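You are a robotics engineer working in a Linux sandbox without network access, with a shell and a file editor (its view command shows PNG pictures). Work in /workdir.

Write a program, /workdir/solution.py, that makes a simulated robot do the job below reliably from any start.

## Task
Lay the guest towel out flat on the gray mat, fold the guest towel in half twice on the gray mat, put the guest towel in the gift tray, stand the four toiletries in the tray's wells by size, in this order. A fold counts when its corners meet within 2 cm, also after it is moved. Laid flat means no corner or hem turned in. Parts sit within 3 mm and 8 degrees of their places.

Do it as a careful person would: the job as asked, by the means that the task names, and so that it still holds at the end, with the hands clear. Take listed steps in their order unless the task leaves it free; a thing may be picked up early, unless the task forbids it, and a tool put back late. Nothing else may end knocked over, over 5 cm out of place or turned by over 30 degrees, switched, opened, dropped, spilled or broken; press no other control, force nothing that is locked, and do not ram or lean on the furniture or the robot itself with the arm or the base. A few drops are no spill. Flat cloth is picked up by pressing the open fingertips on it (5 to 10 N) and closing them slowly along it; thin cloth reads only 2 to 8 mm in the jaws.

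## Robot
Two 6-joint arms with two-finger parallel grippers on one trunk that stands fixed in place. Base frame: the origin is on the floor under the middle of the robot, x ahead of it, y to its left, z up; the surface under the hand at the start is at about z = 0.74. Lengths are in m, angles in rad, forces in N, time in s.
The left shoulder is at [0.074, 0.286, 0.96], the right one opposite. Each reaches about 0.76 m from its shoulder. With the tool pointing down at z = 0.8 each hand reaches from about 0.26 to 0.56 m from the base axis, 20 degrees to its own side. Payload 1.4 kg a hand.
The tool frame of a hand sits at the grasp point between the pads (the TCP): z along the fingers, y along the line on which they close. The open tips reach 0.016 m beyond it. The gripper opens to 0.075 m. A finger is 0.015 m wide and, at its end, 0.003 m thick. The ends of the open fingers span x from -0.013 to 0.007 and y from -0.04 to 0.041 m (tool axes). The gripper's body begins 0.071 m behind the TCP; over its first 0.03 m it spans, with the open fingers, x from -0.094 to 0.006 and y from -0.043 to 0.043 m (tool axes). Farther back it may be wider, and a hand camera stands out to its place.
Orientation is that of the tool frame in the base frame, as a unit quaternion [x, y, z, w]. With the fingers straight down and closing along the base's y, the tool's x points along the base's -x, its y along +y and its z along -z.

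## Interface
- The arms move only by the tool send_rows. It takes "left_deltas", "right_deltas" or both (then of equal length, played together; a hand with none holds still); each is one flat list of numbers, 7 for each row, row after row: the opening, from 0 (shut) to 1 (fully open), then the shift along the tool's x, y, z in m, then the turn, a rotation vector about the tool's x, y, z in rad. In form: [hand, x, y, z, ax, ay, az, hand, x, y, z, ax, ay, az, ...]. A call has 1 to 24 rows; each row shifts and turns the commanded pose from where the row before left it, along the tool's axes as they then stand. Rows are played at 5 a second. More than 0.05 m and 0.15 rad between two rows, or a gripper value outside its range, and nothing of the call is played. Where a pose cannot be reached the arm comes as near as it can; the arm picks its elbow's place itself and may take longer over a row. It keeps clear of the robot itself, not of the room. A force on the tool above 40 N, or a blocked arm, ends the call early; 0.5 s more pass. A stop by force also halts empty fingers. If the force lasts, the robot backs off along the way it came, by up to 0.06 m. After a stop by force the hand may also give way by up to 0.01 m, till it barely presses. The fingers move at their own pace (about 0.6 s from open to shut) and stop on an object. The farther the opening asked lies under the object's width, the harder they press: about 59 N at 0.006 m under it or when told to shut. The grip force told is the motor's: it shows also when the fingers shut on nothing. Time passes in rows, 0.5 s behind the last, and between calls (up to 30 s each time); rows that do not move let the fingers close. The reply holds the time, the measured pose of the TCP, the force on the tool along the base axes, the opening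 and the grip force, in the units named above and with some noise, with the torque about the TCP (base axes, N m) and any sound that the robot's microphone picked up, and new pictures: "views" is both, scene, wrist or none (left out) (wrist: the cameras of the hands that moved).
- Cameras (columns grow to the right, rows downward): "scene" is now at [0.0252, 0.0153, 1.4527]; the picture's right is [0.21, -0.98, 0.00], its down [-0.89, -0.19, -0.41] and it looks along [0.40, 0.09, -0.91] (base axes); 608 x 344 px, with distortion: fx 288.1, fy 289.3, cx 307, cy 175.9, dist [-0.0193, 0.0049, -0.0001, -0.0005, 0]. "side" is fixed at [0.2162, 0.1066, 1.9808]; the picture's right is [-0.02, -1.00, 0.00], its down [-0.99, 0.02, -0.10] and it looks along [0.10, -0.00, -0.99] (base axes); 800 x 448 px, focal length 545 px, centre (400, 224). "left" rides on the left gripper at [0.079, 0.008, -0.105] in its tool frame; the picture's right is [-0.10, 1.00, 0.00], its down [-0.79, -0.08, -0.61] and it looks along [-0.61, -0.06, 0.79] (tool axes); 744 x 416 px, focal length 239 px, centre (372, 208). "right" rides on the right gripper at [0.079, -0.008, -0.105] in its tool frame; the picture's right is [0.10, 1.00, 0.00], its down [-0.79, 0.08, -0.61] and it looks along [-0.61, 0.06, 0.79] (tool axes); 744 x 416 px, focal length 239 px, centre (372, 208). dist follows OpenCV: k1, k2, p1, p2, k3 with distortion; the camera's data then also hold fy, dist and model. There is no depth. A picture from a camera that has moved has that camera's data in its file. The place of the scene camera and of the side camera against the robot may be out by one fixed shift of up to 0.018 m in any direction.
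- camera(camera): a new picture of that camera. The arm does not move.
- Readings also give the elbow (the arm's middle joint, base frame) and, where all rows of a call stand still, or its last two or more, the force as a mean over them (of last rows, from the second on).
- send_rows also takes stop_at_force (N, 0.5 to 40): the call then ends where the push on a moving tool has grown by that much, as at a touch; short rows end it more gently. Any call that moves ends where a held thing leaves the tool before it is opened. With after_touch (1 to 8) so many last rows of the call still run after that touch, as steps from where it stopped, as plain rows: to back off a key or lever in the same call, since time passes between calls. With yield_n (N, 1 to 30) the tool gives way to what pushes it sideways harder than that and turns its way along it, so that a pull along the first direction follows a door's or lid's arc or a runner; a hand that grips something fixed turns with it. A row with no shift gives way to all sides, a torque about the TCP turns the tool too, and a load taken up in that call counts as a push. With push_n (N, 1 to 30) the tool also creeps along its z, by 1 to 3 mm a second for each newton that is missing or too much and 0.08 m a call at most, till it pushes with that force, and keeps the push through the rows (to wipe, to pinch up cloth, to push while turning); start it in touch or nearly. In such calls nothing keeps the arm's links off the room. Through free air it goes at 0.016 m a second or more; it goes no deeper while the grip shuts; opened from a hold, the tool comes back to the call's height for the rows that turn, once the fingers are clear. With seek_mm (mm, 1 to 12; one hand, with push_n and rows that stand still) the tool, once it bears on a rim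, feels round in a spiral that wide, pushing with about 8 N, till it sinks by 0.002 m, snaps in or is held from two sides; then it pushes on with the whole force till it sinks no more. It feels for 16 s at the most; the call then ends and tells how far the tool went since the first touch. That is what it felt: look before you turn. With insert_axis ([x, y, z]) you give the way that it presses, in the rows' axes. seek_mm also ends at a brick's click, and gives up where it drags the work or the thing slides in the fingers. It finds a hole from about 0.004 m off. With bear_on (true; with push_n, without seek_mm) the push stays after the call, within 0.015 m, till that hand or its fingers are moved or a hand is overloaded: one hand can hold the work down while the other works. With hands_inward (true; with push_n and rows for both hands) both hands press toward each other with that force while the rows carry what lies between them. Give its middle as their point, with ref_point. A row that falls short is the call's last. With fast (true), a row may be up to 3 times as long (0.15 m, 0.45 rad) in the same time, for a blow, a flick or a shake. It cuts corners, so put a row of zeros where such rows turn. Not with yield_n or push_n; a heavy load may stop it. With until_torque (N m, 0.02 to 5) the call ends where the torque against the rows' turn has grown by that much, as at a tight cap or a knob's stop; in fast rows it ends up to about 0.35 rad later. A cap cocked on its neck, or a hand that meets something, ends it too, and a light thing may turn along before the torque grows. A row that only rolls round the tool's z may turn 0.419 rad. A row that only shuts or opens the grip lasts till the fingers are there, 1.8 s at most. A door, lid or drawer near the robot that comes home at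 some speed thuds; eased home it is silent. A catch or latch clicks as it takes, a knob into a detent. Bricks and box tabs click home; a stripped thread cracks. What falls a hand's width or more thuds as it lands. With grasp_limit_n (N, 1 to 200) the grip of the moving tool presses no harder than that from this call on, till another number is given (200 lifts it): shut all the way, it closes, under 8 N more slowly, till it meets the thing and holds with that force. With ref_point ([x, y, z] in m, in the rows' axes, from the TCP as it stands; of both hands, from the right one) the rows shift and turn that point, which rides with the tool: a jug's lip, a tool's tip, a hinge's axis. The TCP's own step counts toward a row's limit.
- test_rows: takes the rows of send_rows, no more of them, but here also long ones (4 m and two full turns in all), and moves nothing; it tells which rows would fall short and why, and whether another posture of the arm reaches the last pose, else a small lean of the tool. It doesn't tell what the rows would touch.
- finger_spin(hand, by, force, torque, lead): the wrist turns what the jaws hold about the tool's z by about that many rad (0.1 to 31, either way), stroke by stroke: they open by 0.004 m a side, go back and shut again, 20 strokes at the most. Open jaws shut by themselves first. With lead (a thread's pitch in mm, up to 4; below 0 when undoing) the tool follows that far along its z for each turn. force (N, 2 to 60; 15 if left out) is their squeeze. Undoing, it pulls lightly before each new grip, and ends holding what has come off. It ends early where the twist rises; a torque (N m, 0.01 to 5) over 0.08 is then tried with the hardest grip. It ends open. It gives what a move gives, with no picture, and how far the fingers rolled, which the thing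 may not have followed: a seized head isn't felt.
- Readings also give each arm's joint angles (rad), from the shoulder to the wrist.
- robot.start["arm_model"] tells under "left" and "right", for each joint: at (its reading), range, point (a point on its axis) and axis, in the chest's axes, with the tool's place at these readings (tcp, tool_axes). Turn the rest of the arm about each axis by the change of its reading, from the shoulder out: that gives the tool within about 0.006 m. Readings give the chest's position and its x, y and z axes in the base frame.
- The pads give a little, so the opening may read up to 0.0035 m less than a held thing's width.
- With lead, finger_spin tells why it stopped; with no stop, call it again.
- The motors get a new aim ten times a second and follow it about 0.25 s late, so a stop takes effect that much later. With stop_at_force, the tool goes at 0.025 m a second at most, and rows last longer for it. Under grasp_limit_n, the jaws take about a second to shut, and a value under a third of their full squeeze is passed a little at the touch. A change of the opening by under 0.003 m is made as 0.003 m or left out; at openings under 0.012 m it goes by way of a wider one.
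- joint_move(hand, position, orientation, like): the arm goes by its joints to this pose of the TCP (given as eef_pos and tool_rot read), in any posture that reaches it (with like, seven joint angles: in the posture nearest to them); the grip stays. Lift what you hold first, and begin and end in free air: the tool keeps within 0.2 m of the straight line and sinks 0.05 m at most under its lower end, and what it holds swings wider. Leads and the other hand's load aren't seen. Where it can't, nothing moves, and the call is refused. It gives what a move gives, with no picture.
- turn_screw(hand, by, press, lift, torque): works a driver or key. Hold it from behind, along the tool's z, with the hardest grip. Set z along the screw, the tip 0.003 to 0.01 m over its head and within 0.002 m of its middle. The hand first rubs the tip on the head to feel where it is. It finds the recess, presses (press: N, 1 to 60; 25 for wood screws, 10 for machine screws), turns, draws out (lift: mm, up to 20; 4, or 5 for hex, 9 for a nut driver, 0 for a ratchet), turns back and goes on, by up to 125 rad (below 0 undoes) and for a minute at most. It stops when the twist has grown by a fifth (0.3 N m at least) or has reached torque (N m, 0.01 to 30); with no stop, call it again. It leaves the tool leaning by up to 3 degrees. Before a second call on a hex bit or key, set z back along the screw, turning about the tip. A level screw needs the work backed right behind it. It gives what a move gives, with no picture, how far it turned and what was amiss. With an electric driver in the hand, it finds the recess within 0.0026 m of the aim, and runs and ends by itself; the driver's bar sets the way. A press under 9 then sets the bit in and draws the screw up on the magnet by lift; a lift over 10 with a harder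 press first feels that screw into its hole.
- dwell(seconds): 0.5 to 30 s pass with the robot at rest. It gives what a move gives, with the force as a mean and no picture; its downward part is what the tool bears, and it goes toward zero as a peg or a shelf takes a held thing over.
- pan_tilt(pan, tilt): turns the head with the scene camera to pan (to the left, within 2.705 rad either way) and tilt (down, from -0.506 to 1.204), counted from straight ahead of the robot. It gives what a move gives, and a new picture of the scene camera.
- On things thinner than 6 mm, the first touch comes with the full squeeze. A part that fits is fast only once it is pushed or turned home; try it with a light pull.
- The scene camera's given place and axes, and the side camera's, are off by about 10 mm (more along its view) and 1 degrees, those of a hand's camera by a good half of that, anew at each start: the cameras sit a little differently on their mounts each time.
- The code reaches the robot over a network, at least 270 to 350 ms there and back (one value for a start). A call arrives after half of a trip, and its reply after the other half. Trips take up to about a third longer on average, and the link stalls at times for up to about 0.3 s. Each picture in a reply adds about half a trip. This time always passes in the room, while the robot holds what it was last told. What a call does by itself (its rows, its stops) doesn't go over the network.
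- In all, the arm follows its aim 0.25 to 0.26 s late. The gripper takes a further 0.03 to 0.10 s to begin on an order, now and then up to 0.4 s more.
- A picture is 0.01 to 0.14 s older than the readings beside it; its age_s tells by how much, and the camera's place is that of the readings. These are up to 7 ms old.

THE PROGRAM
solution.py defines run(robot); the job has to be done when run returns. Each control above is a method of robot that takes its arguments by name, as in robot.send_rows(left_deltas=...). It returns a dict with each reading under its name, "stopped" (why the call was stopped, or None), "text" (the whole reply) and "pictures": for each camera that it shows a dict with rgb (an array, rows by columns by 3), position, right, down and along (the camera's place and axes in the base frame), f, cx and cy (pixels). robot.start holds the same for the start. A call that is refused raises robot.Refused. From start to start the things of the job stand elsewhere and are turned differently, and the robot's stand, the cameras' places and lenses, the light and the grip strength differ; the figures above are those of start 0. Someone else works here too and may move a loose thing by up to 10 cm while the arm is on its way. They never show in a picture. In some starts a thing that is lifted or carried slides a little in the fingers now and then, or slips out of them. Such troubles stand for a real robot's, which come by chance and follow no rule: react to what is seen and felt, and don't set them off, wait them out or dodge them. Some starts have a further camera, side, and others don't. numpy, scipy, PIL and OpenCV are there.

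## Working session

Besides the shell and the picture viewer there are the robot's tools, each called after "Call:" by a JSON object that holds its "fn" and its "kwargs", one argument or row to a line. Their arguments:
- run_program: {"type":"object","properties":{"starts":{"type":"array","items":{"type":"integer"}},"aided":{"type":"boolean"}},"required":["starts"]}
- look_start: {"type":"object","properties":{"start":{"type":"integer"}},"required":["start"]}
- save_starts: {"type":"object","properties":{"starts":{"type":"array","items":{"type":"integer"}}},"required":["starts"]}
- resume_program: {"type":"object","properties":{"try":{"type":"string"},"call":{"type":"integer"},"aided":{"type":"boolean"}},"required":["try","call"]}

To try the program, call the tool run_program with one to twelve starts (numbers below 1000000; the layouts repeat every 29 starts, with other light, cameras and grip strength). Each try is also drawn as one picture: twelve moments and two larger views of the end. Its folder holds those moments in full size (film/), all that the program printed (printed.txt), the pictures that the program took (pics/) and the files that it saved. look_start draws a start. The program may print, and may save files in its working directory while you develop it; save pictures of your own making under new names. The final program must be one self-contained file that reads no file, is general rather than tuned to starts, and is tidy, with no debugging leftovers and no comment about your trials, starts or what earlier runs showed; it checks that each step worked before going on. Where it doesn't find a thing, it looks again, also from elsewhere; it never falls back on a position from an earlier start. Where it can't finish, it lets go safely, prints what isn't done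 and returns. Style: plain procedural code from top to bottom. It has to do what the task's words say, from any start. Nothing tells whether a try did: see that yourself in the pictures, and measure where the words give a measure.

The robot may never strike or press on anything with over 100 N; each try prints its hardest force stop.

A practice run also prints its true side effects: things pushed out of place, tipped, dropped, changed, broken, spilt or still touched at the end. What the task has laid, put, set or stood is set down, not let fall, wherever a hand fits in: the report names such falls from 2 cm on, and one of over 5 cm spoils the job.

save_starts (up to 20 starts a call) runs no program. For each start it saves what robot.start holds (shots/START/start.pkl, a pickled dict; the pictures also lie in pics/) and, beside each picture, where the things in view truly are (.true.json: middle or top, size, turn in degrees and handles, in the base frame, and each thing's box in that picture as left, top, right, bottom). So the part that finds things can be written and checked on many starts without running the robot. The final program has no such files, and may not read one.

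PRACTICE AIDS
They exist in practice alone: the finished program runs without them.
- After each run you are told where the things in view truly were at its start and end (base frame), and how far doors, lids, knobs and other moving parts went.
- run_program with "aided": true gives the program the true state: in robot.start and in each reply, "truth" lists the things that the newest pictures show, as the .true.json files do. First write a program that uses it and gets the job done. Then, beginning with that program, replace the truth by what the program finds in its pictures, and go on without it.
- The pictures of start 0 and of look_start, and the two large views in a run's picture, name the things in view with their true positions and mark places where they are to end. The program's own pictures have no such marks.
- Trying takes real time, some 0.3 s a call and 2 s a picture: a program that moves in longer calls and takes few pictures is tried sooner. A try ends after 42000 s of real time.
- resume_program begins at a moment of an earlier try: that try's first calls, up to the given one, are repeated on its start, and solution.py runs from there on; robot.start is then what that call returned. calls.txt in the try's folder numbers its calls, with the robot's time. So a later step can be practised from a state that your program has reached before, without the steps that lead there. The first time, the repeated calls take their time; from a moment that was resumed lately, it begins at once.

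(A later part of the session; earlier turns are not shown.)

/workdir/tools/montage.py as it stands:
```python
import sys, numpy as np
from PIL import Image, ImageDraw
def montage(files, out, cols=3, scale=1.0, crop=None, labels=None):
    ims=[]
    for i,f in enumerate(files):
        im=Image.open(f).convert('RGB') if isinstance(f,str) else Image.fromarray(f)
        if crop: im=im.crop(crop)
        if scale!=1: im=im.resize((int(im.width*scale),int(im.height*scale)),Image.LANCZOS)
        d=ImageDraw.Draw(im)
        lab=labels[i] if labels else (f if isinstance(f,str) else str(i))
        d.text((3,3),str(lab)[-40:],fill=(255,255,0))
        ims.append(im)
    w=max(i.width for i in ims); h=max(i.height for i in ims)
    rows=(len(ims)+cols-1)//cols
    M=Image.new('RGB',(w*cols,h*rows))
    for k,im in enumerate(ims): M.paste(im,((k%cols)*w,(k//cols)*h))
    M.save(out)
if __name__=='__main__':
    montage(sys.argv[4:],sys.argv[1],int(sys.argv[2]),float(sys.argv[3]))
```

```bash
cd /workdir; for d in runs/032_*; do grep -vE '^  #' $d/log.txt | awk '/inset3/{match($0,/.inset3.*squeeze3.: [0-9]+/); v=substr($0,RSTART,RLENGTH)} /\] carry/{c=$3" "$4} /\] lies/{if(v!=""){print FILENAME, v, c, $0; v=""}}' | sed "s/'//g" | cut -c1-260; done; cat tools/steps.py | head -30
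```

```text
- inset3: 0.03, depth3: 0.05, cant3: 0.75, force3: 6.5, drag3: 0.01, squeeze3: 12 left 1 [426] lies [-0.0043  0.012 ] -0.06304301934580092 [0.0274 0.0283] [ 0.0008 -0.0041]
- inset3: 0.03, depth3: 0.05, cant3: 0.75, force3: 12, drag3: 0.01, squeeze3: 200 left 1 [945] lies [-0.0208  0.0157] -0.16286622642275894 [0.0319 0.0249] [-0.0062 -0.0332]
- inset3: 0.03, depth3: 0.06, cant3: 0.75, force3: 12, drag3: 0.01, squeeze3: 12 left 1 [346] lies [-0.0062  0.0106] -0.09660195944821748 [0.0252 0.0315] [ 0.0012 -0.0072]
- inset3: 0.045, depth3: 0.05, cant3: 0.75, force3: 6.5, drag3: 0.01, squeeze3: 200 left -1 [942] lies [-0.0066  0.0052] -0.04875555230960238 [0.0116 0.0346] [ 0.0003 -0.0008]
- inset3: 0.045, depth3: 0.06, cant3: 0.75, force3: 12, drag3: 0.01, squeeze3: 200 left 1 [278] lies [-0.0038  0.0106] -0.025426977940224305 [0.0235 0.0223] [ 0.0011 -0.0053]
- inset3: 0.03, depth3: 0.05, cant3: 0.75, force3: 6.5, drag3: 0.01, squeeze3: 12 left 1 [320] lies [-0.0153  0.0128] -0.03433034161368553 [0.0272 0.0429] [ 0.0022 -0.0153]
- inset3: 0.03, depth3: 0.06, cant3: 0.75, force3: 12, drag3: 0.01, squeeze3: 12 left 1 [968] lies [-0.0261  0.0123] -0.23496757181807482 [0.0271 0.0428] [-0.0138 -0.0372]
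- inset3: 0.03, depth3: 0.06, cant3: 0.75, force3: 6.5, drag3: 0.01, squeeze3: 200 left 1 [323] lies [-0.0072  0.0127] -0.28394640031569196 [0.0167 0.028 ] [-0.0194 -0.0106]
- inset3: 0.03, depth3: 0.05, cant3: 0.75, force3: 12, drag3: 0.01, squeeze3: 200 left -1 [781] lies [-0.002   0.0043] -0.12551529459159338 [0.0042 0.0251] [0.0005 0.0025]
# steps.py RUN : across / along place of each layer's corner relative to the fingers through fold 2 and the carry (cm)
import sys,re,glob,numpy as np
sys.path.insert(0,'/workdir'); import solution as m, pickle
from scipy.spatial.transform import Rotation as Rot
for d in sorted(glob.glob(f'/workdir/runs/{sys.argv[1]}_*')):
    order=None; want=sys.argv[2]; fr=None; out=[]
    for l in open(d+'/log.txt'):
        if l.startswith('  #'): continue
        g=re.match(r'\[\d+\] packet \[(.*?)\] \[(.*?)\]',l)
        if g: pk=np.array(g[1].split(),float); half=np.array(g[2].split(),float)
        g=re.match(r'\[\d+\] carry (\w+) (\S+) \[(.*?)\] \[(.*?)\] (\S+) (\S+) \[(.*?)\]',l)
        if g: side=int(g[2]); y0=float(g[3].split()[0]); y1=float(g[4].split()[0]); end=np.array(g[7].split(),float); tray=m.ground is not None; out.append(f'{d[-4:]} {g[1]} {side} '+cfg); start=(pk.copy(),half.copy(),last)
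        if re.match(r"\[\d+\] \{",l): V=eval(l[l.index('{'):]); cfg=' '.join(str(V.get(k)) for k in sys.argv[2:])
        g=re.match(r'\[(\d+)\] ([\w ]+) TOWEL (\[\[.*?\]\]) open',l)
        if not g: continue
        c=np.array(eval(g[3]))
        if g[2]=='fold1':
            y=np.argsort(c[:,1]); R=y[:2][np.argsort(c[y[:2],2])]; L=y[2:][np.argsort(c[y[2:],2])]; order=[L[0],L[1],R[1],R[0]][::-1]
        if order is None: continue
        c=c[order]; f=lambda P:' '.join('%+.1f'%(100*v) for v in P)
        if g[2]=='nipped':
            for name,cc in(('before',start[2]),('nipped',c)):
                o=m.in_frame(cc[:,:2],start[0])-start[1]; out.append(f'   {name:7s} al {f(o[:,0])}  ac {f(o[:,1])}  z {f(cc[:,2]-.743)}')
            on=True
        if g[2] in('over4','opened','after tray','before unfold') and out and on:
            o=m.in_frame(c[:,:2],end)-start[1]; out.append(f'   {g[2][:7]:7s} al {f(o[:,0])}  ac {f(o[:,1])}  z {f(c[:,2]-(.758 if g[2]!="over4" else c[:,2].min()))}')
            if g[2] in('after tray','before unfold'): on=False
        last=c
    if out: print('\n'.join(out))
```

```bash
cd /workdir; python tools/steps.py 032 inset3 depth3 force3 squeeze3 | cut -c1-220 | head -80
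```

```text
3132 left 1 0.03 0.05 6.5 12
   before  al -0.4 -0.8 -0.7 -1.8  ac -1.7 -1.2 -0.6 -0.5  z +0.0 +0.4 +1.6 +2.1
   nipped  al -4.0 -3.4 -2.1 -3.2  ac -1.7 -1.2 -0.9 -0.7  z +0.0 +0.5 +3.5 +3.7
   over4   al -19.0 -18.3 -16.5 -17.2  ac -2.3 -1.7 -1.7 -1.1  z +0.0 +0.6 +3.7 +3.6
   opened  al -4.4 -3.5 -2.8 -4.1  ac -1.9 -1.2 -0.9 -0.2  z +0.9 +2.2 +5.4 +5.9
   after t al -0.3 -0.2 -0.3 -1.5  ac -3.0 -1.9 -1.3 -0.4  z +0.0 +0.2 +1.5 +2.0
3195 left 1 0.03 0.05 12 200
   before  al -2.0 -2.3 -0.3 -0.7  ac -2.1 -2.2 -1.4 -0.6  z +0.0 +0.5 +0.0 +2.2
   nipped  al -4.4 -4.2 -4.2 -2.5  ac -3.0 -3.1 -2.3 -1.4  z +0.8 +1.1 +0.7 +3.8
   over4   al -16.4 -20.9 -20.8 -18.9  ac -4.9 -1.9 -1.2 -0.0  z +0.0 +14.0 +13.9 +16.8
   opened  al -12.3 -5.6 -5.1 -4.2  ac -5.0 -1.7 -0.7 +0.1  z +0.2 +2.2 +2.1 +5.8
   after t al -12.3 -3.8 -0.7 -1.0  ac -5.0 -2.2 -1.8 -0.7  z +0.2 +0.0 +0.0 +1.0
3227 left 1 0.03 0.06 12 12
   before  al -0.6 -0.9 -0.3 -1.2  ac -0.9 -0.8 -0.3 -0.1  z +0.0 +0.6 +1.0 +2.1
   nipped  al -5.1 -4.7 -2.3 -3.5  ac -1.6 -1.4 -0.9 -0.6  z +0.2 +0.6 +3.7 +4.8
   over4   al -19.4 -18.9 -17.3 -18.5  ac -1.6 -1.3 -0.7 -0.2  z +0.0 +0.8 +4.6 +4.9
   opened  al -6.1 -5.4 -2.7 -3.0  ac -1.6 -1.3 -0.3 +0.1  z +1.0 +1.8 +4.4 +5.2
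   after t al -1.2 -0.5 -0.3 -0.7  ac -2.9 -2.0 -1.5 -0.9  z +0.0 +0.2 +0.6 +1.6
3258 left -1 0.045 0.05 6.5 200
   before  al -0.7 -1.7 -1.5 -1.9  ac -2.2 -3.1 -1.8 -0.8  z +0.0 +0.6 +0.8 +1.7
   nipped  al -3.4 -2.8 -3.2 -4.6  ac -2.1 -3.7 -1.9 -1.3  z +0.0 +3.0 +4.0 +5.2
   over4   al -18.5 -18.3 -18.6 -20.7  ac -1.3 -2.6 -1.0 +0.5  z +0.0 +3.3 +3.9 +4.1
   opened  al -2.9 -1.8 -1.3 -2.1  ac -1.6 -3.3 -1.8 +0.6  z +0.1 +2.7 +2.7 +3.6
   after t al -1.5 -0.9 -0.5 -1.1  ac -1.8 -3.0 -1.5 +0.7  z +0.0 +2.2 +2.1 +2.7
3258 left -1 0.045 0.05 6.5 200
   before  al -1.5 +0.6 +0.7 +0.5  ac -2.6 -4.1 -2.2 -0.2  z +1.5 +1.9 +1.8 +1.7
   nipped  al -3.7 -2.0 -1.4 -1.7  ac -3.2 -4.6 -2.6 -0.4  z +2.2 +4.5 +5.2 +5.5
   over4   al -19.9 -19.7 -19.5 -20.7  ac -3.0 -4.8 -3.4 -1.3  z +0.0 +2.5 +3.7 +4.3
   opened  al -5.2 -4.1 -3.2 -3.9  ac -3.4 -5.0 -3.4 -1.0  z +0.4 +2.4 +3.5 +4.4
3290 left 1 0.045 0.06 6.5 12
   before  al -3.6 -4.4 -0.8 -0.8  ac -1.3 -1.3 -0.1 +0.0  z +0.0 +0.5 +0.0 +0.6
   nipped  al -4.9 -4.5 -4.5 -3.8  ac -2.5 -1.6 -1.5 -0.2  z +0.6 +1.3 +0.0 +0.9
   over4   al -24.1 -20.2 -20.2 -19.4  ac -15.9 -2.5 -2.1 -1.5  z +0.0 +18.9 +17.0 +19.0
   opened  al -22.3 -5.9 -5.1 -4.6  ac -14.8 -2.2 -2.0 -1.3  z -1.4 +1.9 +0.3 +2.1
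   after t al -22.3 -5.0 -0.7 -0.2  ac -14.8 -2.3 -2.7 -2.7  z -1.4 +0.0 +0.0 +0.4
3352 left 1 0.045 0.06 12 200
   before  al -1.7 -2.2 -0.3 -0.3  ac -2.1 -1.8 -0.1 +0.1  z +0.0 +0.5 +0.0 +0.8
   nipped  al -5.8 -4.9 -5.0 -4.3  ac -3.0 -2.1 -0.3 -0.3  z +0.3 +2.2 +1.2 +2.1
   over4   al -19.5 -18.4 -18.5 -17.5  ac -3.7 -3.1 -1.2 -1.1  z +0.0 +1.6 +1.0 +2.0
   opened  al -5.7 -5.0 -4.6 -3.3  ac -3.1 -2.3 -0.5 -0.0  z +1.0 +3.1 +2.1 +4.2
   after t al -2.6 -3.3 -0.7 -0.7  ac -2.2 -2.5 -0.5 -0.2  z +0.0 +0.5 +0.0 +0.6
3352 right -1 0.045 0.06 12 200
   before  al -3.2 -3.8 -1.5 -1.2  ac -2.5 -2.8 -0.7 -0.2  z +1.5 +2.0 +1.5 +1.9
   nipped  al -6.3 -6.1 -5.7 -4.6  ac -3.4 -3.2 -1.0 -0.6  z +2.8 +3.4 +2.5 +3.4
   over4   al -22.3 -22.1 -22.5 -21.2  ac -3.2 -2.8 -0.9 -0.1  z +0.7 +1.2 +0.0 +0.9
   opened  al -6.2 -6.2 -5.2 -4.3  ac -3.5 -3.2 -1.3 -0.7  z +0.7 +1.5 +0.3 +1.3
   before  al -3.5 -3.7 -1.6 -1.4  ac -2.3 -3.5 -1.5 -1.1  z -1.5 -0.9 -1.5 -1.0
3384 left 1 0.03 0.05 6.5 12
   before  al -0.3 -0.3 -0.2 -0.8  ac -1.7 -1.9 -0.6 -0.1  z +0.0 +0.6 +0.5 +1.5
   nipped  al -3.1 -2.5 -2.1 -2.1  ac -1.9 -2.0 -0.6 +0.0  z +0.1 +0.6 +1.2 +4.0
   over4   al -19.0 -18.2 -17.6 -16.1  ac -2.2 -2.2 -0.9 +0.3  z +0.0 +0.7 +1.1 +3.4
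   opened  al -4.6 -3.8 -3.5 -2.7  ac -1.6 -1.8 -0.4 +0.5  z +0.3 +1.7 +2.2 +5.2
   after t al -2.5 -1.6 -1.4 -1.2  ac -1.3 -1.6 -0.2 +0.4  z +0.0 +0.6 +0.9 +2.9
3384 left 1 0.03 0.05 6.5 12
   before  al -0.9 -0.4 +0.0 -0.2  ac -2.2 -2.7 -1.1 -0.3  z +1.5 +1.7 +1.5 +2.6
   nipped  al -3.6 -3.3 -3.5 -2.0  ac -2.7 -2.9 -0.8 +0.7  z +2.0 +2.6 +2.1 +4.8
   over4   al -19.5 -19.4 -19.5 -19.1  ac -3.8 -4.2 -2.0 -0.8  z +0.0 +0.5 +0.5 +3.7
   opened  al -4.0 -3.2 -3.6 -1.5  ac -4.3 -4.5 -2.5 -1.4  z -0.3 -0.1 +0.3 +2.5
   before  al -2.1 -1.3 -0.0 -0.4  ac -3.3 -4.2 -3.1 -2.3  z -1.5 -1.4 -1.5 -0.8
3384 left 1 0.03 0.06 12 12
   before  al -0.1 -0.7 -0.2 -0.6  ac -1.6 -1.5 -1.1 -0.1  z +0.2 +0.7 +1.3 +1.7
   nipped  al -4.4 -4.1 -3.5 -2.8  ac -1.9 -1.8 -1.5 -0.4  z +0.3 +0.7 +1.7 +4.7
   over4   al -18.5 -18.2 -17.2 -15.3  ac -1.9 -1.8 -1.8 -0.5  z +0.0 +0.2 +1.0 +3.6
   opened  al -5.4 -4.9 -4.0 -2.4  ac -1.6 -1.5 -1.1 +0.3  z +1.2 +1.5 +2.4 +5.1
   after t al -2.2 -1.9 -0.7 -0.7  ac -4.1 -3.4 -2.8 -1.3  z +0.2 +0.6 +0.8 +0.9
3415 left 1 0.03 0.06 6.5 200
   before  al -0.7 -1.3 -0.3 -1.2  ac -0.2 -1.2 -1.2 +0.4  z +0.0 +0.6 +1.2 +1.0
   nipped  al -5.7 -4.9 -2.8 -3.4  ac -0.6 -1.6 -1.9 +0.2  z +0.9 +2.0 +4.6 +4.7
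   over4   al -18.8 -18.0 -14.8 -15.1  ac -1.9 -3.1 -4.5 -1.8  z +0.0 +0.7 +3.1 +3.1
   opened  al -5.7 -4.8 -3.0 -3.6  ac -1.3 -2.4 -2.2 -0.3  z +1.2 +2.2 +4.2 +6.1
   after t al -0.1 +0.0 +0.7 +0.8  ac -3.6 -4.4 -4.6 -2.2  z +0.0 +1.5 +1.7 +2.6
3447 left -1 0.03 0.05 12 200
   before  al -0.5 -0.6 -0.2 -0.9  ac -0.9 -1.7 -0.9 -0.4  z +0.0 +0.6 +1.0 +1.5
   nipped  al -3.8 -4.1 -3.0 -3.3  ac -0.9 -1.7 -1.0 +0.6  z +1.3 +1.6 +2.6 +4.2
   over4   al -18.8 -19.0 -18.2 -18.9  ac -1.5 -2.3 -1.5 +0.5  z +0.0 +0.2 +1.2 +2.7
   opened  al -3.8 -3.9 -2.8 -3.9  ac -2.1 -2.7 -1.6 +0.1  z +1.3 +2.0 +3.1 +4.8
   after t al -0.6 +0.3 +0.6 -0.4  ac -0.9 -2.4 -1.6 -0.3  z +0.0 +0.5 +1.4 +1.5
3447 left -1 0.03 0.05 12 200
   before  al -1.7 -0.6 -0.5 -1.6  ac -0.9 -2.3 -1.4 -0.2  z +1.5 +2.0 +2.8 +2.9
   nipped  al -4.2 -4.5 -3.4 -4.7  ac -1.4 -2.5 -1.8 +0.1  z +2.0 +2.7 +3.6 +5.3
```

```bash
cd /workdir; for s in 3447 3321 3132; do echo == $s; grep -vE '^  #' runs/032_start$s/log.txt | grep -E 'uneven|pair|anchor|MISS|FLAT|slide|LOST|fetch|\] spread' | awk '/FLAT/{print; exit} {print}' | cut -c1-130 | head -64; done
```

```text
== 3447
[14] uneven [11.1073 13.3514  1.4611  4.3503  0.    ] 0.31333498268184845 heaped 0 0 0.025
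[37] anchor [0.2695 0.1608 0.1934] [-0.119  -0.2721] 0.05 [ 0.1934 -0.05    0.    ]
[53] uneven [8.436  6.171  4.3824 2.1232 0.    ] 0.7120649843311895 heaped 0 0 0.088
[53] pair BC -1.16 0.38 0.25800775182152985 [0.02, 0.02] 1.8313987185422376 1.665110278122077
[102] spread 0.025725064175073586 0.05 [np.float64(0.28600000000000003), np.float64(1.0795670907872688)] [array([1.5642, 0.1   , 0
[126] uneven [5.9369 3.9354 1.2045 0.9301 0.    ] 0.781296387926762 heaped 1 1 0.013
[126] pair B- -0.69 0.5 0.3085255256862877 [0.02, 0.02] 1.7818896600176433 1.7818896600176433
[153] spread 0.029390733638380462 0.05 [np.float64(0.28600000000000003), np.float64(1.104120255612873)] [array([1.5642, 0.1   , 0.
[177] uneven [6.0183 4.0057 1.8861 0.7273 0.    ] 0.7808428170872503 heaped 2 1 0.015
[177] pair -A -0.64 65.46 0.2687452325158534 [0.02, 0.02] 1.8337910584758161 1.7648305547664138
[177] pair B- 0.81 0.55 0.31264036847470633 [0.02, 0.02] 1.8425128024303097 2.0262473980457902
[203] spread 0.018989404239165175 0.05 [np.float64(0.2819771560359221), np.float64(1.0130437938705266)] [array([1.5642, 0.15  , 0.
[227] uneven [4.4417 2.5465 0.9198 0.7161 0.    ] 0.8196643575787601 heaped 3 2 0.02
[227] pair B- -0.46 0.45 0.3060261426741189 [0.02, 0.02] 1.7818896600176433 1.9100889412489412
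[254] spread 0.01575312211380725 0.05 [np.float64(0.2819771560359221), np.float64(1.0130437938705266)] [array([1.5642, 0.15  , 0. 
[278] uneven [4.4941 2.7368 1.0405 0.9557 0.    ] 0.8321375556655238 heaped 4 1 0.016
[278] pair -A -0.7 63.88 0.2926841300788277 [0.02, 0.02] 1.750649826587375 1.7777885210147177
[278] pair B- 0.1 0.5 0.32630047502263954 [0.02, 0.02] 1.7840008461843508 1.6517004259501271
[306] spread 0.017430542213406897 0.05 [np.float64(0.28600000000000003), np.float64(0.9801310512869517)] [array([1.5642, 0.1   , 0
[330] uneven [4.8515 3.1271 1.0608 0.7924 0.    ] 0.812015503875968 heaped 5 2 0.017
[330] pair B- -0.67 0.5 0.3262207841324648 [0.02, 0.02] 1.684836812005301 1.6355206082104887
[357] spread 0.018400202969437895 0.05 [np.float64(0.25200000000000006), np.float64(0.9801310512869517)] [array([1.5642, 0.    , 0
[381] uneven [3.2644 2.114  0.7744 0.8658 0.    ] 0.8558057067458501 heaped 6 3 0.014
[381] pair BC -0.7 0.45 0.33205421244128225 [0.02, 0.02] 1.7681918866447774 1.761719485117482
[409] spread 0.02708223654192793 0.05 [np.float64(0.2819771560359221), np.float64(0.9937872918291439)] [array([1.5642, 0.15  , 0. 
[433] uneven [4.7456 2.9339 1.2437 0.5847 0.    ] 0.8453117268678948 heaped 7 1 0.02
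[433] pair -A -0.7 55.09 0.2941700188666414 [0.02, 0.02] 1.707198931195844 1.7681918866447774
[433] pair BC 0.31 0.45 0.3300969554540002 [0.02, 0.02] 1.7818896600176433 1.902706183327528
[462] spread 0.026673360624567433 0.05 [np.float64(0.2819771560359221), np.float64(0.9937872918291439)] [array([1.5642, 0.15  , 0.
[486] uneven [4.8225 2.8759 0.5032 0.4428 0.    ] 0.8399925779317108 heaped 8 2 0.014
[486] pair BC -0.7 0.5 0.3326018640957988 [0.02, 0.02] 1.8330359141979842 1.8313987185422376
[514] spread 0.025685096797006424 0.05 [np.float64(0.2819771560359221), np.float64(0.9937872918291439)] [array([1.5642, 0.15  , 0.
[538] uneven [4.7644 2.8665 0.4442 0.5029 0.    ] 0.8403842982022114 heaped 9 3 0.018
[538] pair -A -0.69 53.36 0.2940068026423881 [0.02, 0.02] 1.7105821952323528 1.7840008461843508
[538] pair BC 0.12 0.6 0.3480517202945565 [0.065, 0.02] 1.7699160228673945 1.414715826199424
[570] spread 0.025354801655205816 0.035 [np.float64(0.30000000000000004), np.float64(1.1759314681077662)] [array([1.5642, 0.2   , 
[594] uneven [0.5727 0.403  0.7448 0.5802 0.    ] 0.9755690252350413 heaped 10 4 0.011
[594] FLAT
== 3321
[14] uneven [12.2213 11.4993  1.4041  3.785   0.    ] 0.31716971796142646 heaped 0 0 0.136
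[36] anchor [0.3924 0.2061 0.2044] [-0.0962 -0.3242] 0.0 [0.2044 0.     0.    ]
[52] uneven [8.3382 8.1403 1.3537 2.404  0.    ] 0.6209178624443329 heaped 0 0 0.084
[52] pair BC 0.43 11.64 0.3020000000000002 [0.02, 0.02] 2.077894831187233 1.6320403943062802
[52] slide left 0.42 [0.4698 0.3915] [-0.09  0.  ] 0.0 [0.2491 0.     0.    ] [0.2491 0.     0.    ]
[68] uneven [9.7066 8.3607 0.9347 1.1524 0.    ] 0.6297212601022831 heaped 0 0 0.019
[68] pair BC 0.81 15.77 0.3268822417935856 [0.02, 0.02] 2.1760598546186873 1.5035900010125318
[68] slide left 0.34 [0.3928 0.3855] [-0.09  0.  ] 0.0 [0.295 0.    0.   ] [0.295 0.    0.   ]
[84] uneven [10.4714  8.7912  1.1319  1.1259  0.    ] 0.6175985485733181 heaped 0 0 0.056
[84] pair -C 2.32 0.35 0.35209089735464644 [0.02, 0.02] 2.1941070277052255 1.489892227639666
[133] spread 0.008964116954867762 0.05 [np.float64(0.35800000000000004), np.float64(1.7811173289721456)] [array([1.5752, 0.1   , 0
[156] uneven [5.1252 2.8451 0.5951 1.9656 0.    ] 0.9037398977404089 heaped 1 1 0.027
[156] pair DA -0.09 71.12 0.36977831196542643 [0.045, 0.02] 1.8755513506171586 1.7027269339928535
[156] pair -C 1.22 1.01 0.3960000000000003 [0.02, 0.02] 2.0697722661412583 1.8058085425155537
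[191] spread 0.014746588953992501 0.05 [np.float64(0.4144601645115841), np.float64(1.8259490536947214)] [array([1.5752, 0.15  , 0.
[215] uneven [6.5571 2.7188 0.6517 3.2639 0.    ] 0.8595992083127165 heaped 2 1 0.045
[215] pair DA -0.46 65.16 0.3624913792078374 [0.045, 0.02] 1.9091199493041555 1.7165444535033338
[215] pair -C 1.01 1.05 0.37608509675338136 [0.02, 0.02] 2.042256276855804 1.707198931195844
[248] spread 0.012773369395500556 0.05 [np.float64(0.394), np.float64(1.8259490536947214)] [array([1.5752, 0.1   , 0.    ]), array
[271] uneven [6.5215 2.6159 0.6595 1.5977 0.    ] 0.8032945736434223 heaped 3 2 0.038
[271] pair DA -0.2 70.94 0.36337308651027 [0.065, 0.02] 1.8337910584758155 1.7719232126114361
[271] pair -C 0.33 15.0 0.3800210520484361 [0.02, 0.02] 2.042492051764984 1.6596705016080047
[271] slide left 0.57 [0.3228 0.4275] [-0.05  0.  ] 0.0 [0.4957 0.     0.    ] [0.4957 0.08   0.    ]
[288] uneven [6.6518 3.1768 0.5249 1.9813 0.    ] 0.8190664687448483 heaped 3 2 0.07
[288] pair DA -0.2 67.16 0.3425375891781808 [0.065, 0.02] 1.7645947798572335 1.7648305547664138
[288] pair -C 0.32 0.5 0.3908657058376959 [0.02, 0.02] 1.990592158485378 1.653217875468259
[321] spread 0.012188069456926076 0.05 [np.float64(0.4144601645115841), np.float64(1.8259490536947214)] [array([1.5752, 0.15  , 0.
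[345] uneven [6.6446 2.7418 0.8138 0.3356 0.    ] 0.7657306613887593 heaped 4 3 0.041
[345] pair DA -0.7 72.65 0.3667151483099658 [0.065, 0.02] 1.7027269339928528 1.7165444535033338
[345] pair -C 0.93 0.97 0.3900000000000003 [0.065, 0.02] 1.9803884309914237 1.5475447039844337
[374] spread 0.00912649629401091 0.005 [np.float64(0.37500000000000006), np.float64(1.6863668629284652)] [array([1.5752, 0.35  , 0
[399] uneven [6.6153 2.8387 0.9845 1.0355 0.    ] 0.7296511627907001 heaped 5 4 0.036
[418] anchor [0.3174 0.2058 0.2044] [-0.062  -0.2015] 0.0 [0.2044 0.     0.    ]
[441] uneven [11.5949  5.7986  0.5494  5.2244  0.    ] 0.4754453240969858 heaped 0 4 0.025
[460] anchor [0.3174 0.2058 0.2044] [-0.0796 -0.2135] 0.0 [0.2044 0.     0.    ]
[484] uneven [16.3739  2.3507  1.4855  5.9672  0.    ] 0.4422109516740875 heaped 0 0 0.015
[484] pair BA -0.09 12.01 0.26800000000000024 [0.02, 0.02] 1.9379701606131159 1.5707963267948966
[484] pair A- 0.52 11.55 0.39864771415373784 [0.02, 0.02] 1.5707963267948966 1.5707963267948961
[484] slide left 0.31 [0.3558 0.4035] [-0.05  0.  ] 0.0 [0.3675 0.     0.    ] [0.3675 0.     0.    ]
[498] uneven [16.1502  2.8114  1.7776  6.6987  0.    ] 0.4510761999010364 heaped 0 0 0.051
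[498] pair A- 0.36 11.03 0.3941826987578225 [0.02, 0.02] 1.505562385042578 1.5060720453793046
[498] pair BA 0.38 0.81 0.2703627193235046 [0.02, 0.02] 2.064737695714478 1.505562385042578
[525] MISS
[531] uneven [16.5366  2.9301  1.0057  5.9678  0.    ] 0.4394482929242898 heaped 0 1 0.057
[531] pair BA 0.02 0.6 0.2671104640406289 [0.02, 0.02] 1.963950250838912 1.4262711573479738
[570] LOST
[576] anchor [0.3174 0.2058 0.2044] [-0.0406 -0.2285] 0.0 [0.2044 0.     0.    ]
[596] MISS
[600] uneven [14.6835 10.3417  0.7197  3.5476  0.    ] 0.395884875474181 heaped 0 2 0.087
[618] anchor [0.3174 0.2058 0.2044] [-0.0112 -0.1254] 0.0 [0.2044 0.     0.    ]
[641] uneven [11.6893  5.9366  0.7582  2.9658  0.    ] 0.5809623948540306 heaped 0 0 0.029
[641] pair CB 0.9 15.77 0.34342393626536893 [0.045, 0.02] 1.77942736890274 1.7681918866447774
[641] pair A- 0.92 0.75 0.40362854210276095 [0.02, 0.02] 1.8803358192302762 1.9805542547192796
[677] spread 0.008443685573696846 0.005 [np.float64(0.44999999999999996), np.float64(10.959495128756313)] [array([1.5752, 0.5   , 
[700] uneven [11.3103  4.5356  1.4733  0.9406  0.    ] 0.6072076529770767 heaped 1 1 0.052
[700] pair CB -0.7 10.54 0.35111821371156493 [0.045, 0.02] 1.8337910584758161 1.72490444336032
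[700] slide left 0.38 [0.3278 0.5745] [0.   0.05] 0.0 [0.8393 0.     0.    ] [0.8393 0.     0.    ]
[714] uneven [11.3508  4.4353  1.4616  0.765   0.    ] 0.6141761504205822 heaped 1 1 0.057
[714] pair CB -0.2 1.22 0.3588537306480179 [0.045, 0.02] 1.755846834800553 1.7217137552937718
[743] spread 0.021879342782966826 0.02 [np.float64(0.4069771560359221), np.float64(1.6863668629284652)] [array([1.5752, 0.4   , 0.
[768] uneven [0.5422 0.2256 0.6263 0.4783 0.    ] 0.9735279564571974 heaped 2 1 0.021
[768] pair BC -0.63 0.64 0.36019994447528747 [0.045, 0.02] 1.7086719553560108 1.8666626958278256
[798] spread 0.013547687211687531 0.02 [np.float64(0.34099999999999997), np.float64(1.654190630929162)] [array([1.5752, 0.25  , 0.
[823] uneven [0.5759 0.2375 0.5618 0.4642 0.    ] 0.9772389905987221 heaped 3 1 0.012
== 3132
[14] uneven [15.91   13.3242  1.4791  3.1714  0.    ] 0.3086137225795819 heaped 0 0 0.124
[36] anchor [0.2995 0.0838 0.1951] [-0.0869 -0.2961] 0.0 [0.1951 0.     0.    ]
[52] uneven [7.8735 7.9819 1.8771 2.315  0.    ] 0.6759236351641144 heaped 0 0 0.014
[52] pair B- -0.39 0.0 0.30432219767871055 [0.02, 0.02] 1.8441516503183322 1.4994888620096063
[81] spread 0.02373499447170463 0.05 [np.float64(0.178), np.float64(0.494)] [array([1.5659, 0.1   , 0.    ]), array([1.5659, 0.3  
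[104] uneven [3.5476 2.214  0.6379 0.4761 0.    ] 0.8507339600857601 heaped 1 1 0.018
[104] pair BC -0.7 0.0 0.3300969554540002 [0.02, 0.02] 1.7664587861269485 1.6373644905707203
[132] spread 0.01705242292982745 0.05 [np.float64(0.178), np.float64(0.49946016451158404)] [array([1.5659, 0.1   , 0.    ]), array
[155] uneven [3.2879 1.9704 0.8008 0.4771 0.    ] 0.8600733960085719 heaped 2 1 0.01
[155] pair -A -0.69 0.97 0.31000645154577056 [0.02, 0.02] 1.696884421859487 1.7699160228673945
[181] spread 0.015183217092378298 0.05 [np.float64(0.108), np.float64(0.5037304301378585)] [array([1.5659, 0.    , 0.    ]), array
[204] uneven [3.3739 1.8639 1.7107 1.1841 0.    ] 0.8459714662708204 heaped 3 2 0.012
[204] pair -B -0.2 0.83 0.330006060550409 [0.02, 0.02] 1.7033478590915707 1.7045226015761443
[229] spread 0.014248124911159454 0.05 [np.float64(0.178), np.float64(0.49946016451158404)] [array([1.5659, 0.1   , 0.    ]), arra
[253] uneven [0.4678 0.2361 0.6039 0.3767 0.    ] 0.9813005112980422 heaped 4 3 0.018
[253] FLAT
```

```bash
cd /workdir; cat tools/fl.py; python tools/fl.py 032_start3447 0 650 tmp/a.png
```

```text
# fl.py RUN_START t0 t1 : plan-view-free montage of scene looks during flattening, with what was done after each
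import sys,re
sys.path.insert(0,'/workdir/tools')
from montage import montage
from PIL import Image
import numpy as np
run,t0,t1=sys.argv[1],float(sys.argv[2]),float(sys.argv[3]); fs,labs=[],[]; last=None
for l in open(f'/workdir/runs/{run}/log.txt'):
    if l.startswith('  #'):
        f=re.findall(r"'(\d+_scene\.png)'",l)
        if f: last=f'/workdir/runs/{run}/pics/'+f[-1]
        continue
    m=re.match(r'\[(\d+)\] (\w+)(.*)',l)
    if not m or not t0<=int(m[1])<=t1: continue
    if m[2]=='look':
        fs.append(last); labs.append(m[1]+' open'+re.search(r'open (\S+)',l)[1]); print('\n'+labs[-1],end=' ')
    elif m[2]=='pair': print('pair',*m[3].split()[:3],end='; ')
    elif m[2]=='closed': print(m[3].split()[0][0]+'w%.1f'%(1000*float(re.search(r'\] ([\d.]+)',m[3])[1])),end=' ')
    elif m[2]=='stretch': print('lack%.1f'%(100*float(m[3].split()[1])),end=' ')
    elif m[2] in('anchor','spread','MISS','LOST','FLAT','anew'): print(m[2],end=' ')
    elif m[2]=='drift' and 'None' in m[3]: print('nodrift',end=' ')
print()
if len(sys.argv)>4: montage(fs,sys.argv[4],5,1.0,crop=(110,20,470,290),labels=labs)

14 open0.31 lw5.1 anchor 
53 open0.73 pair BC -1.16 0.38; lw5.3 nodrift anew rw3.6 lack2.6 spread 
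126 open0.8 pair B- -0.69 0.5; lw6.3 rw4.2 lack2.9 spread 
177 open0.8 pair -A -0.64 65.46; pair B- 0.81 0.55; lw3.4 rw4.4 lack1.9 spread 
227 open0.84 pair B- -0.46 0.45; lw4.4 rw4.0 lack1.6 spread 
278 open0.85 pair -A -0.7 63.88; pair B- 0.1 0.5; lw4.9 rw4.7 lack0.8 lack1.7 spread 
330 open0.83 pair B- -0.67 0.5; lw3.8 rw4.2 lack0.6 lack1.8 spread 
381 open0.87 pair BC -0.7 0.45; lw3.0 rw7.0 lack1.2 lack2.7 spread 
433 open0.87 pair -A -0.7 55.09; pair BC 0.31 0.45; lw5.5 rw6.3 lack1.3 lack2.7 spread 
486 open0.86 pair BC -0.7 0.5; lw3.6 rw6.5 lack1.2 lack2.6 spread 
538 open0.86 pair -A -0.69 53.36; pair BC 0.12 0.6; lw5.3 rw5.1 lack0.3 lack1.3 lack2.5 spread 
594 open0.98 FLAT rw4.2 lw6.1 
```

View /workdir/tmp/a.png

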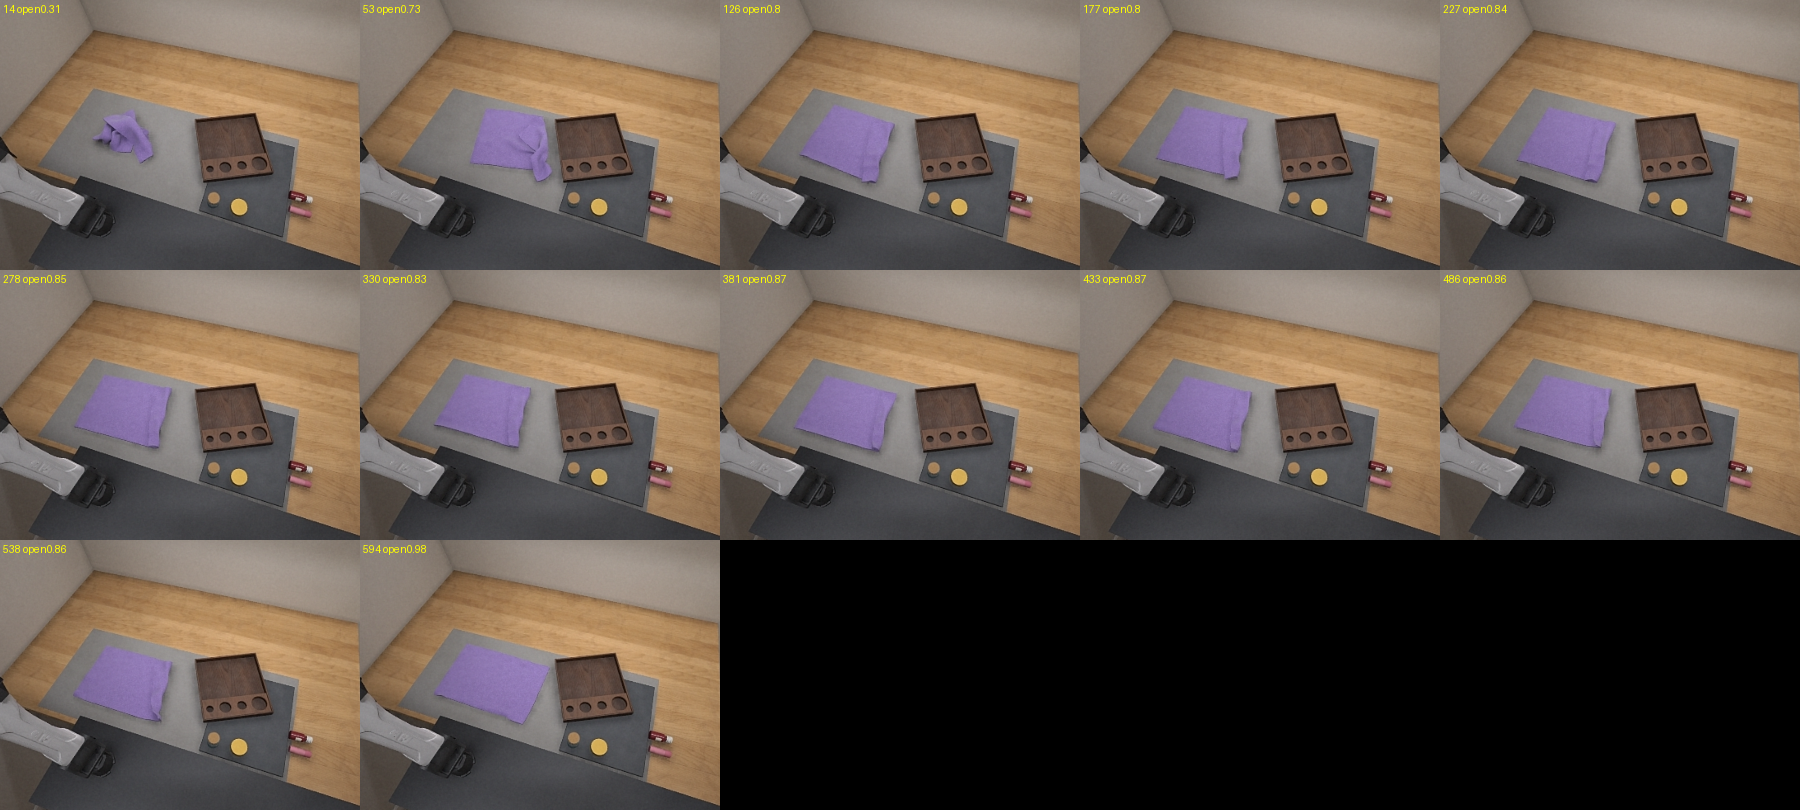

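```bash
cd /workdir; python tools/fl.py 032_start3195 220 780 tmp/a.png | cut -c1-170; python tools/fl.py 032_start3478 215 490 tmp/b.png | cut -c1-170; python tools/fl.py 032_start3258 200 780 tmp/c.png | cut -c1-170;  python tools/fl.py 032_start3384 460 810 tmp/d.png | cut -c1-170
```

```text
233 open0.53 pair DA 0.28 0.5; lw4.9 rw4.6 lack0.1 lack0.2 lack0.8 spread 
285 open0.52 pair BC 0.26 0.2; lw3.8 rw2.9 lack-0.4 lack0.3 lack1.1 spread 
334 open0.56 pair AC 0.01 0.2; lw6.4 rw4.1 lack-0.2 lack0.6 lack1.1 spread 
385 open0.69 pair D- -0.16 33.24; lw4.1 anchor 
431 open0.56 pair BC -1.2 0.4; lw6.7 rw2.3 lack0.1 lack1.2 lack2.3 spread 
482 open1.0 FLAT rw2.6 lw5.5 
556 open0.53 pair DA 0.0 0.74; lw5.5 rw4.6 lack0.2 lack0.6 lack0.4 lack1.2 spread 
609 open0.51 pair AC 0.87 0.2; lw4.9 rw3.2 lack-0.5 lack0.6 lack1.5 spread 
662 open0.55 pair AD 0.28 0.2; lw4.3 rw2.6 lack0.1 lack0.8 lack0.9 spread 
712 open0.61 pair AD 0.22 0.15; lw4.1 rw2.9 lack0.2 lack0.8 lack0.4 lack0.9 spread 
766 open1.0 FLAT 

225 open0.54 pair DA 0.0 0.78; lw5.9 rw3.6 lack0.1 lack-0.1 lack0.4 lack1.3 spread 
280 open0.5 pair BC 1.05 0.25; lw5.0 rw4.2 lack-0.1 lack0.7 lack1.7 spread 
329 open0.5 pair AC 0.03 0.2; lw7.3 rw7.3 lack-0.1 lack0.2 lack0.5 lack1.4 spread 
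384 open0.5 lw2.5 anchor 
422 open0.48 pair DA -0.34 0.5; lw4.2 rw2.5 lack-0.2 lack0.3 lack1.5 spread 
474 open1.0 FLAT 

211 open0.53 pair DA 1.37 1.05; lw6.3 rw3.4 lack-0.5 lack-0.4 lack0.2 lack1.0 spread 
266 open0.5 pair BD 1.44 0.65; lw6.1 rw2.7 lack-0.9 lack0.0 lack1.2 spread 
319 open0.52 pair BD 1.28 0.55; lw5.9 rw3.4 lack-0.5 lack0.1 lack1.2 spread 
372 open0.51 lw2.3 anchor 
413 open0.54 pair -D 1.08 0.35; lw5.9 rw0.0 nodrift anew MISS 
467 open0.62 lw4.9 anchor 
506 open0.7 lw5.0 anchor 
544 open0.52 pair D- 1.11 0.4; lw7.6 rw4.3 lack-0.4 lack0.2 lack-0.1 lack0.0 lack0.5 lack1.0 spread 
601 open0.63 pair -D -0.27 0.6; lw6.5 rw5.8 lack-0.1 lack0.4 lack0.0 lack0.0 lack0.4 lack0.6 lack1.5 spread 
661 open0.64 pair CB -0.48 64.82; lw3.2 anchor 
702 open0.48 pair DA 0.14 0.55; lw5.0 rw4.0 lack-0.3 lack0.4 lack0.7 lack2.0 spread 
759 open1.0 FLAT 

465 open0.39 lw6.3 anchor 
509 open0.53 pair A- 0.89 22.21; pair -D 1.5 0.5; lw1.3 rw2.9 lw2.3 lack0.0 lack0.3 lack0.4 lack0.3 lack0.3 lack0.7 lack1.0 spread 
583 open0.5 pair A- 0.0 11.64; 
600 open0.51 pair A- 0.01 18.9; lw4.9 anchor 
643 open0.45 pair -D 1.03 0.4; lw4.3 rw2.5 lack0.1 lack0.3 lack0.3 lack0.9 spread 
696 open0.72 pair AD -0.4 28.38; pair CB -0.2 31.0; pair BA 0.92 21.65; 
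711 open0.77 pair AD -0.65 13.64; pair CB -0.18 44.48; pair BA 0.5 39.03; 
729 open0.76 pair AD -0.63 0.68; lw3.8 rw4.1 lack0.1 lack-0.0 lack0.1 lack1.1 spread 
801 open0.99 FLAT 
```

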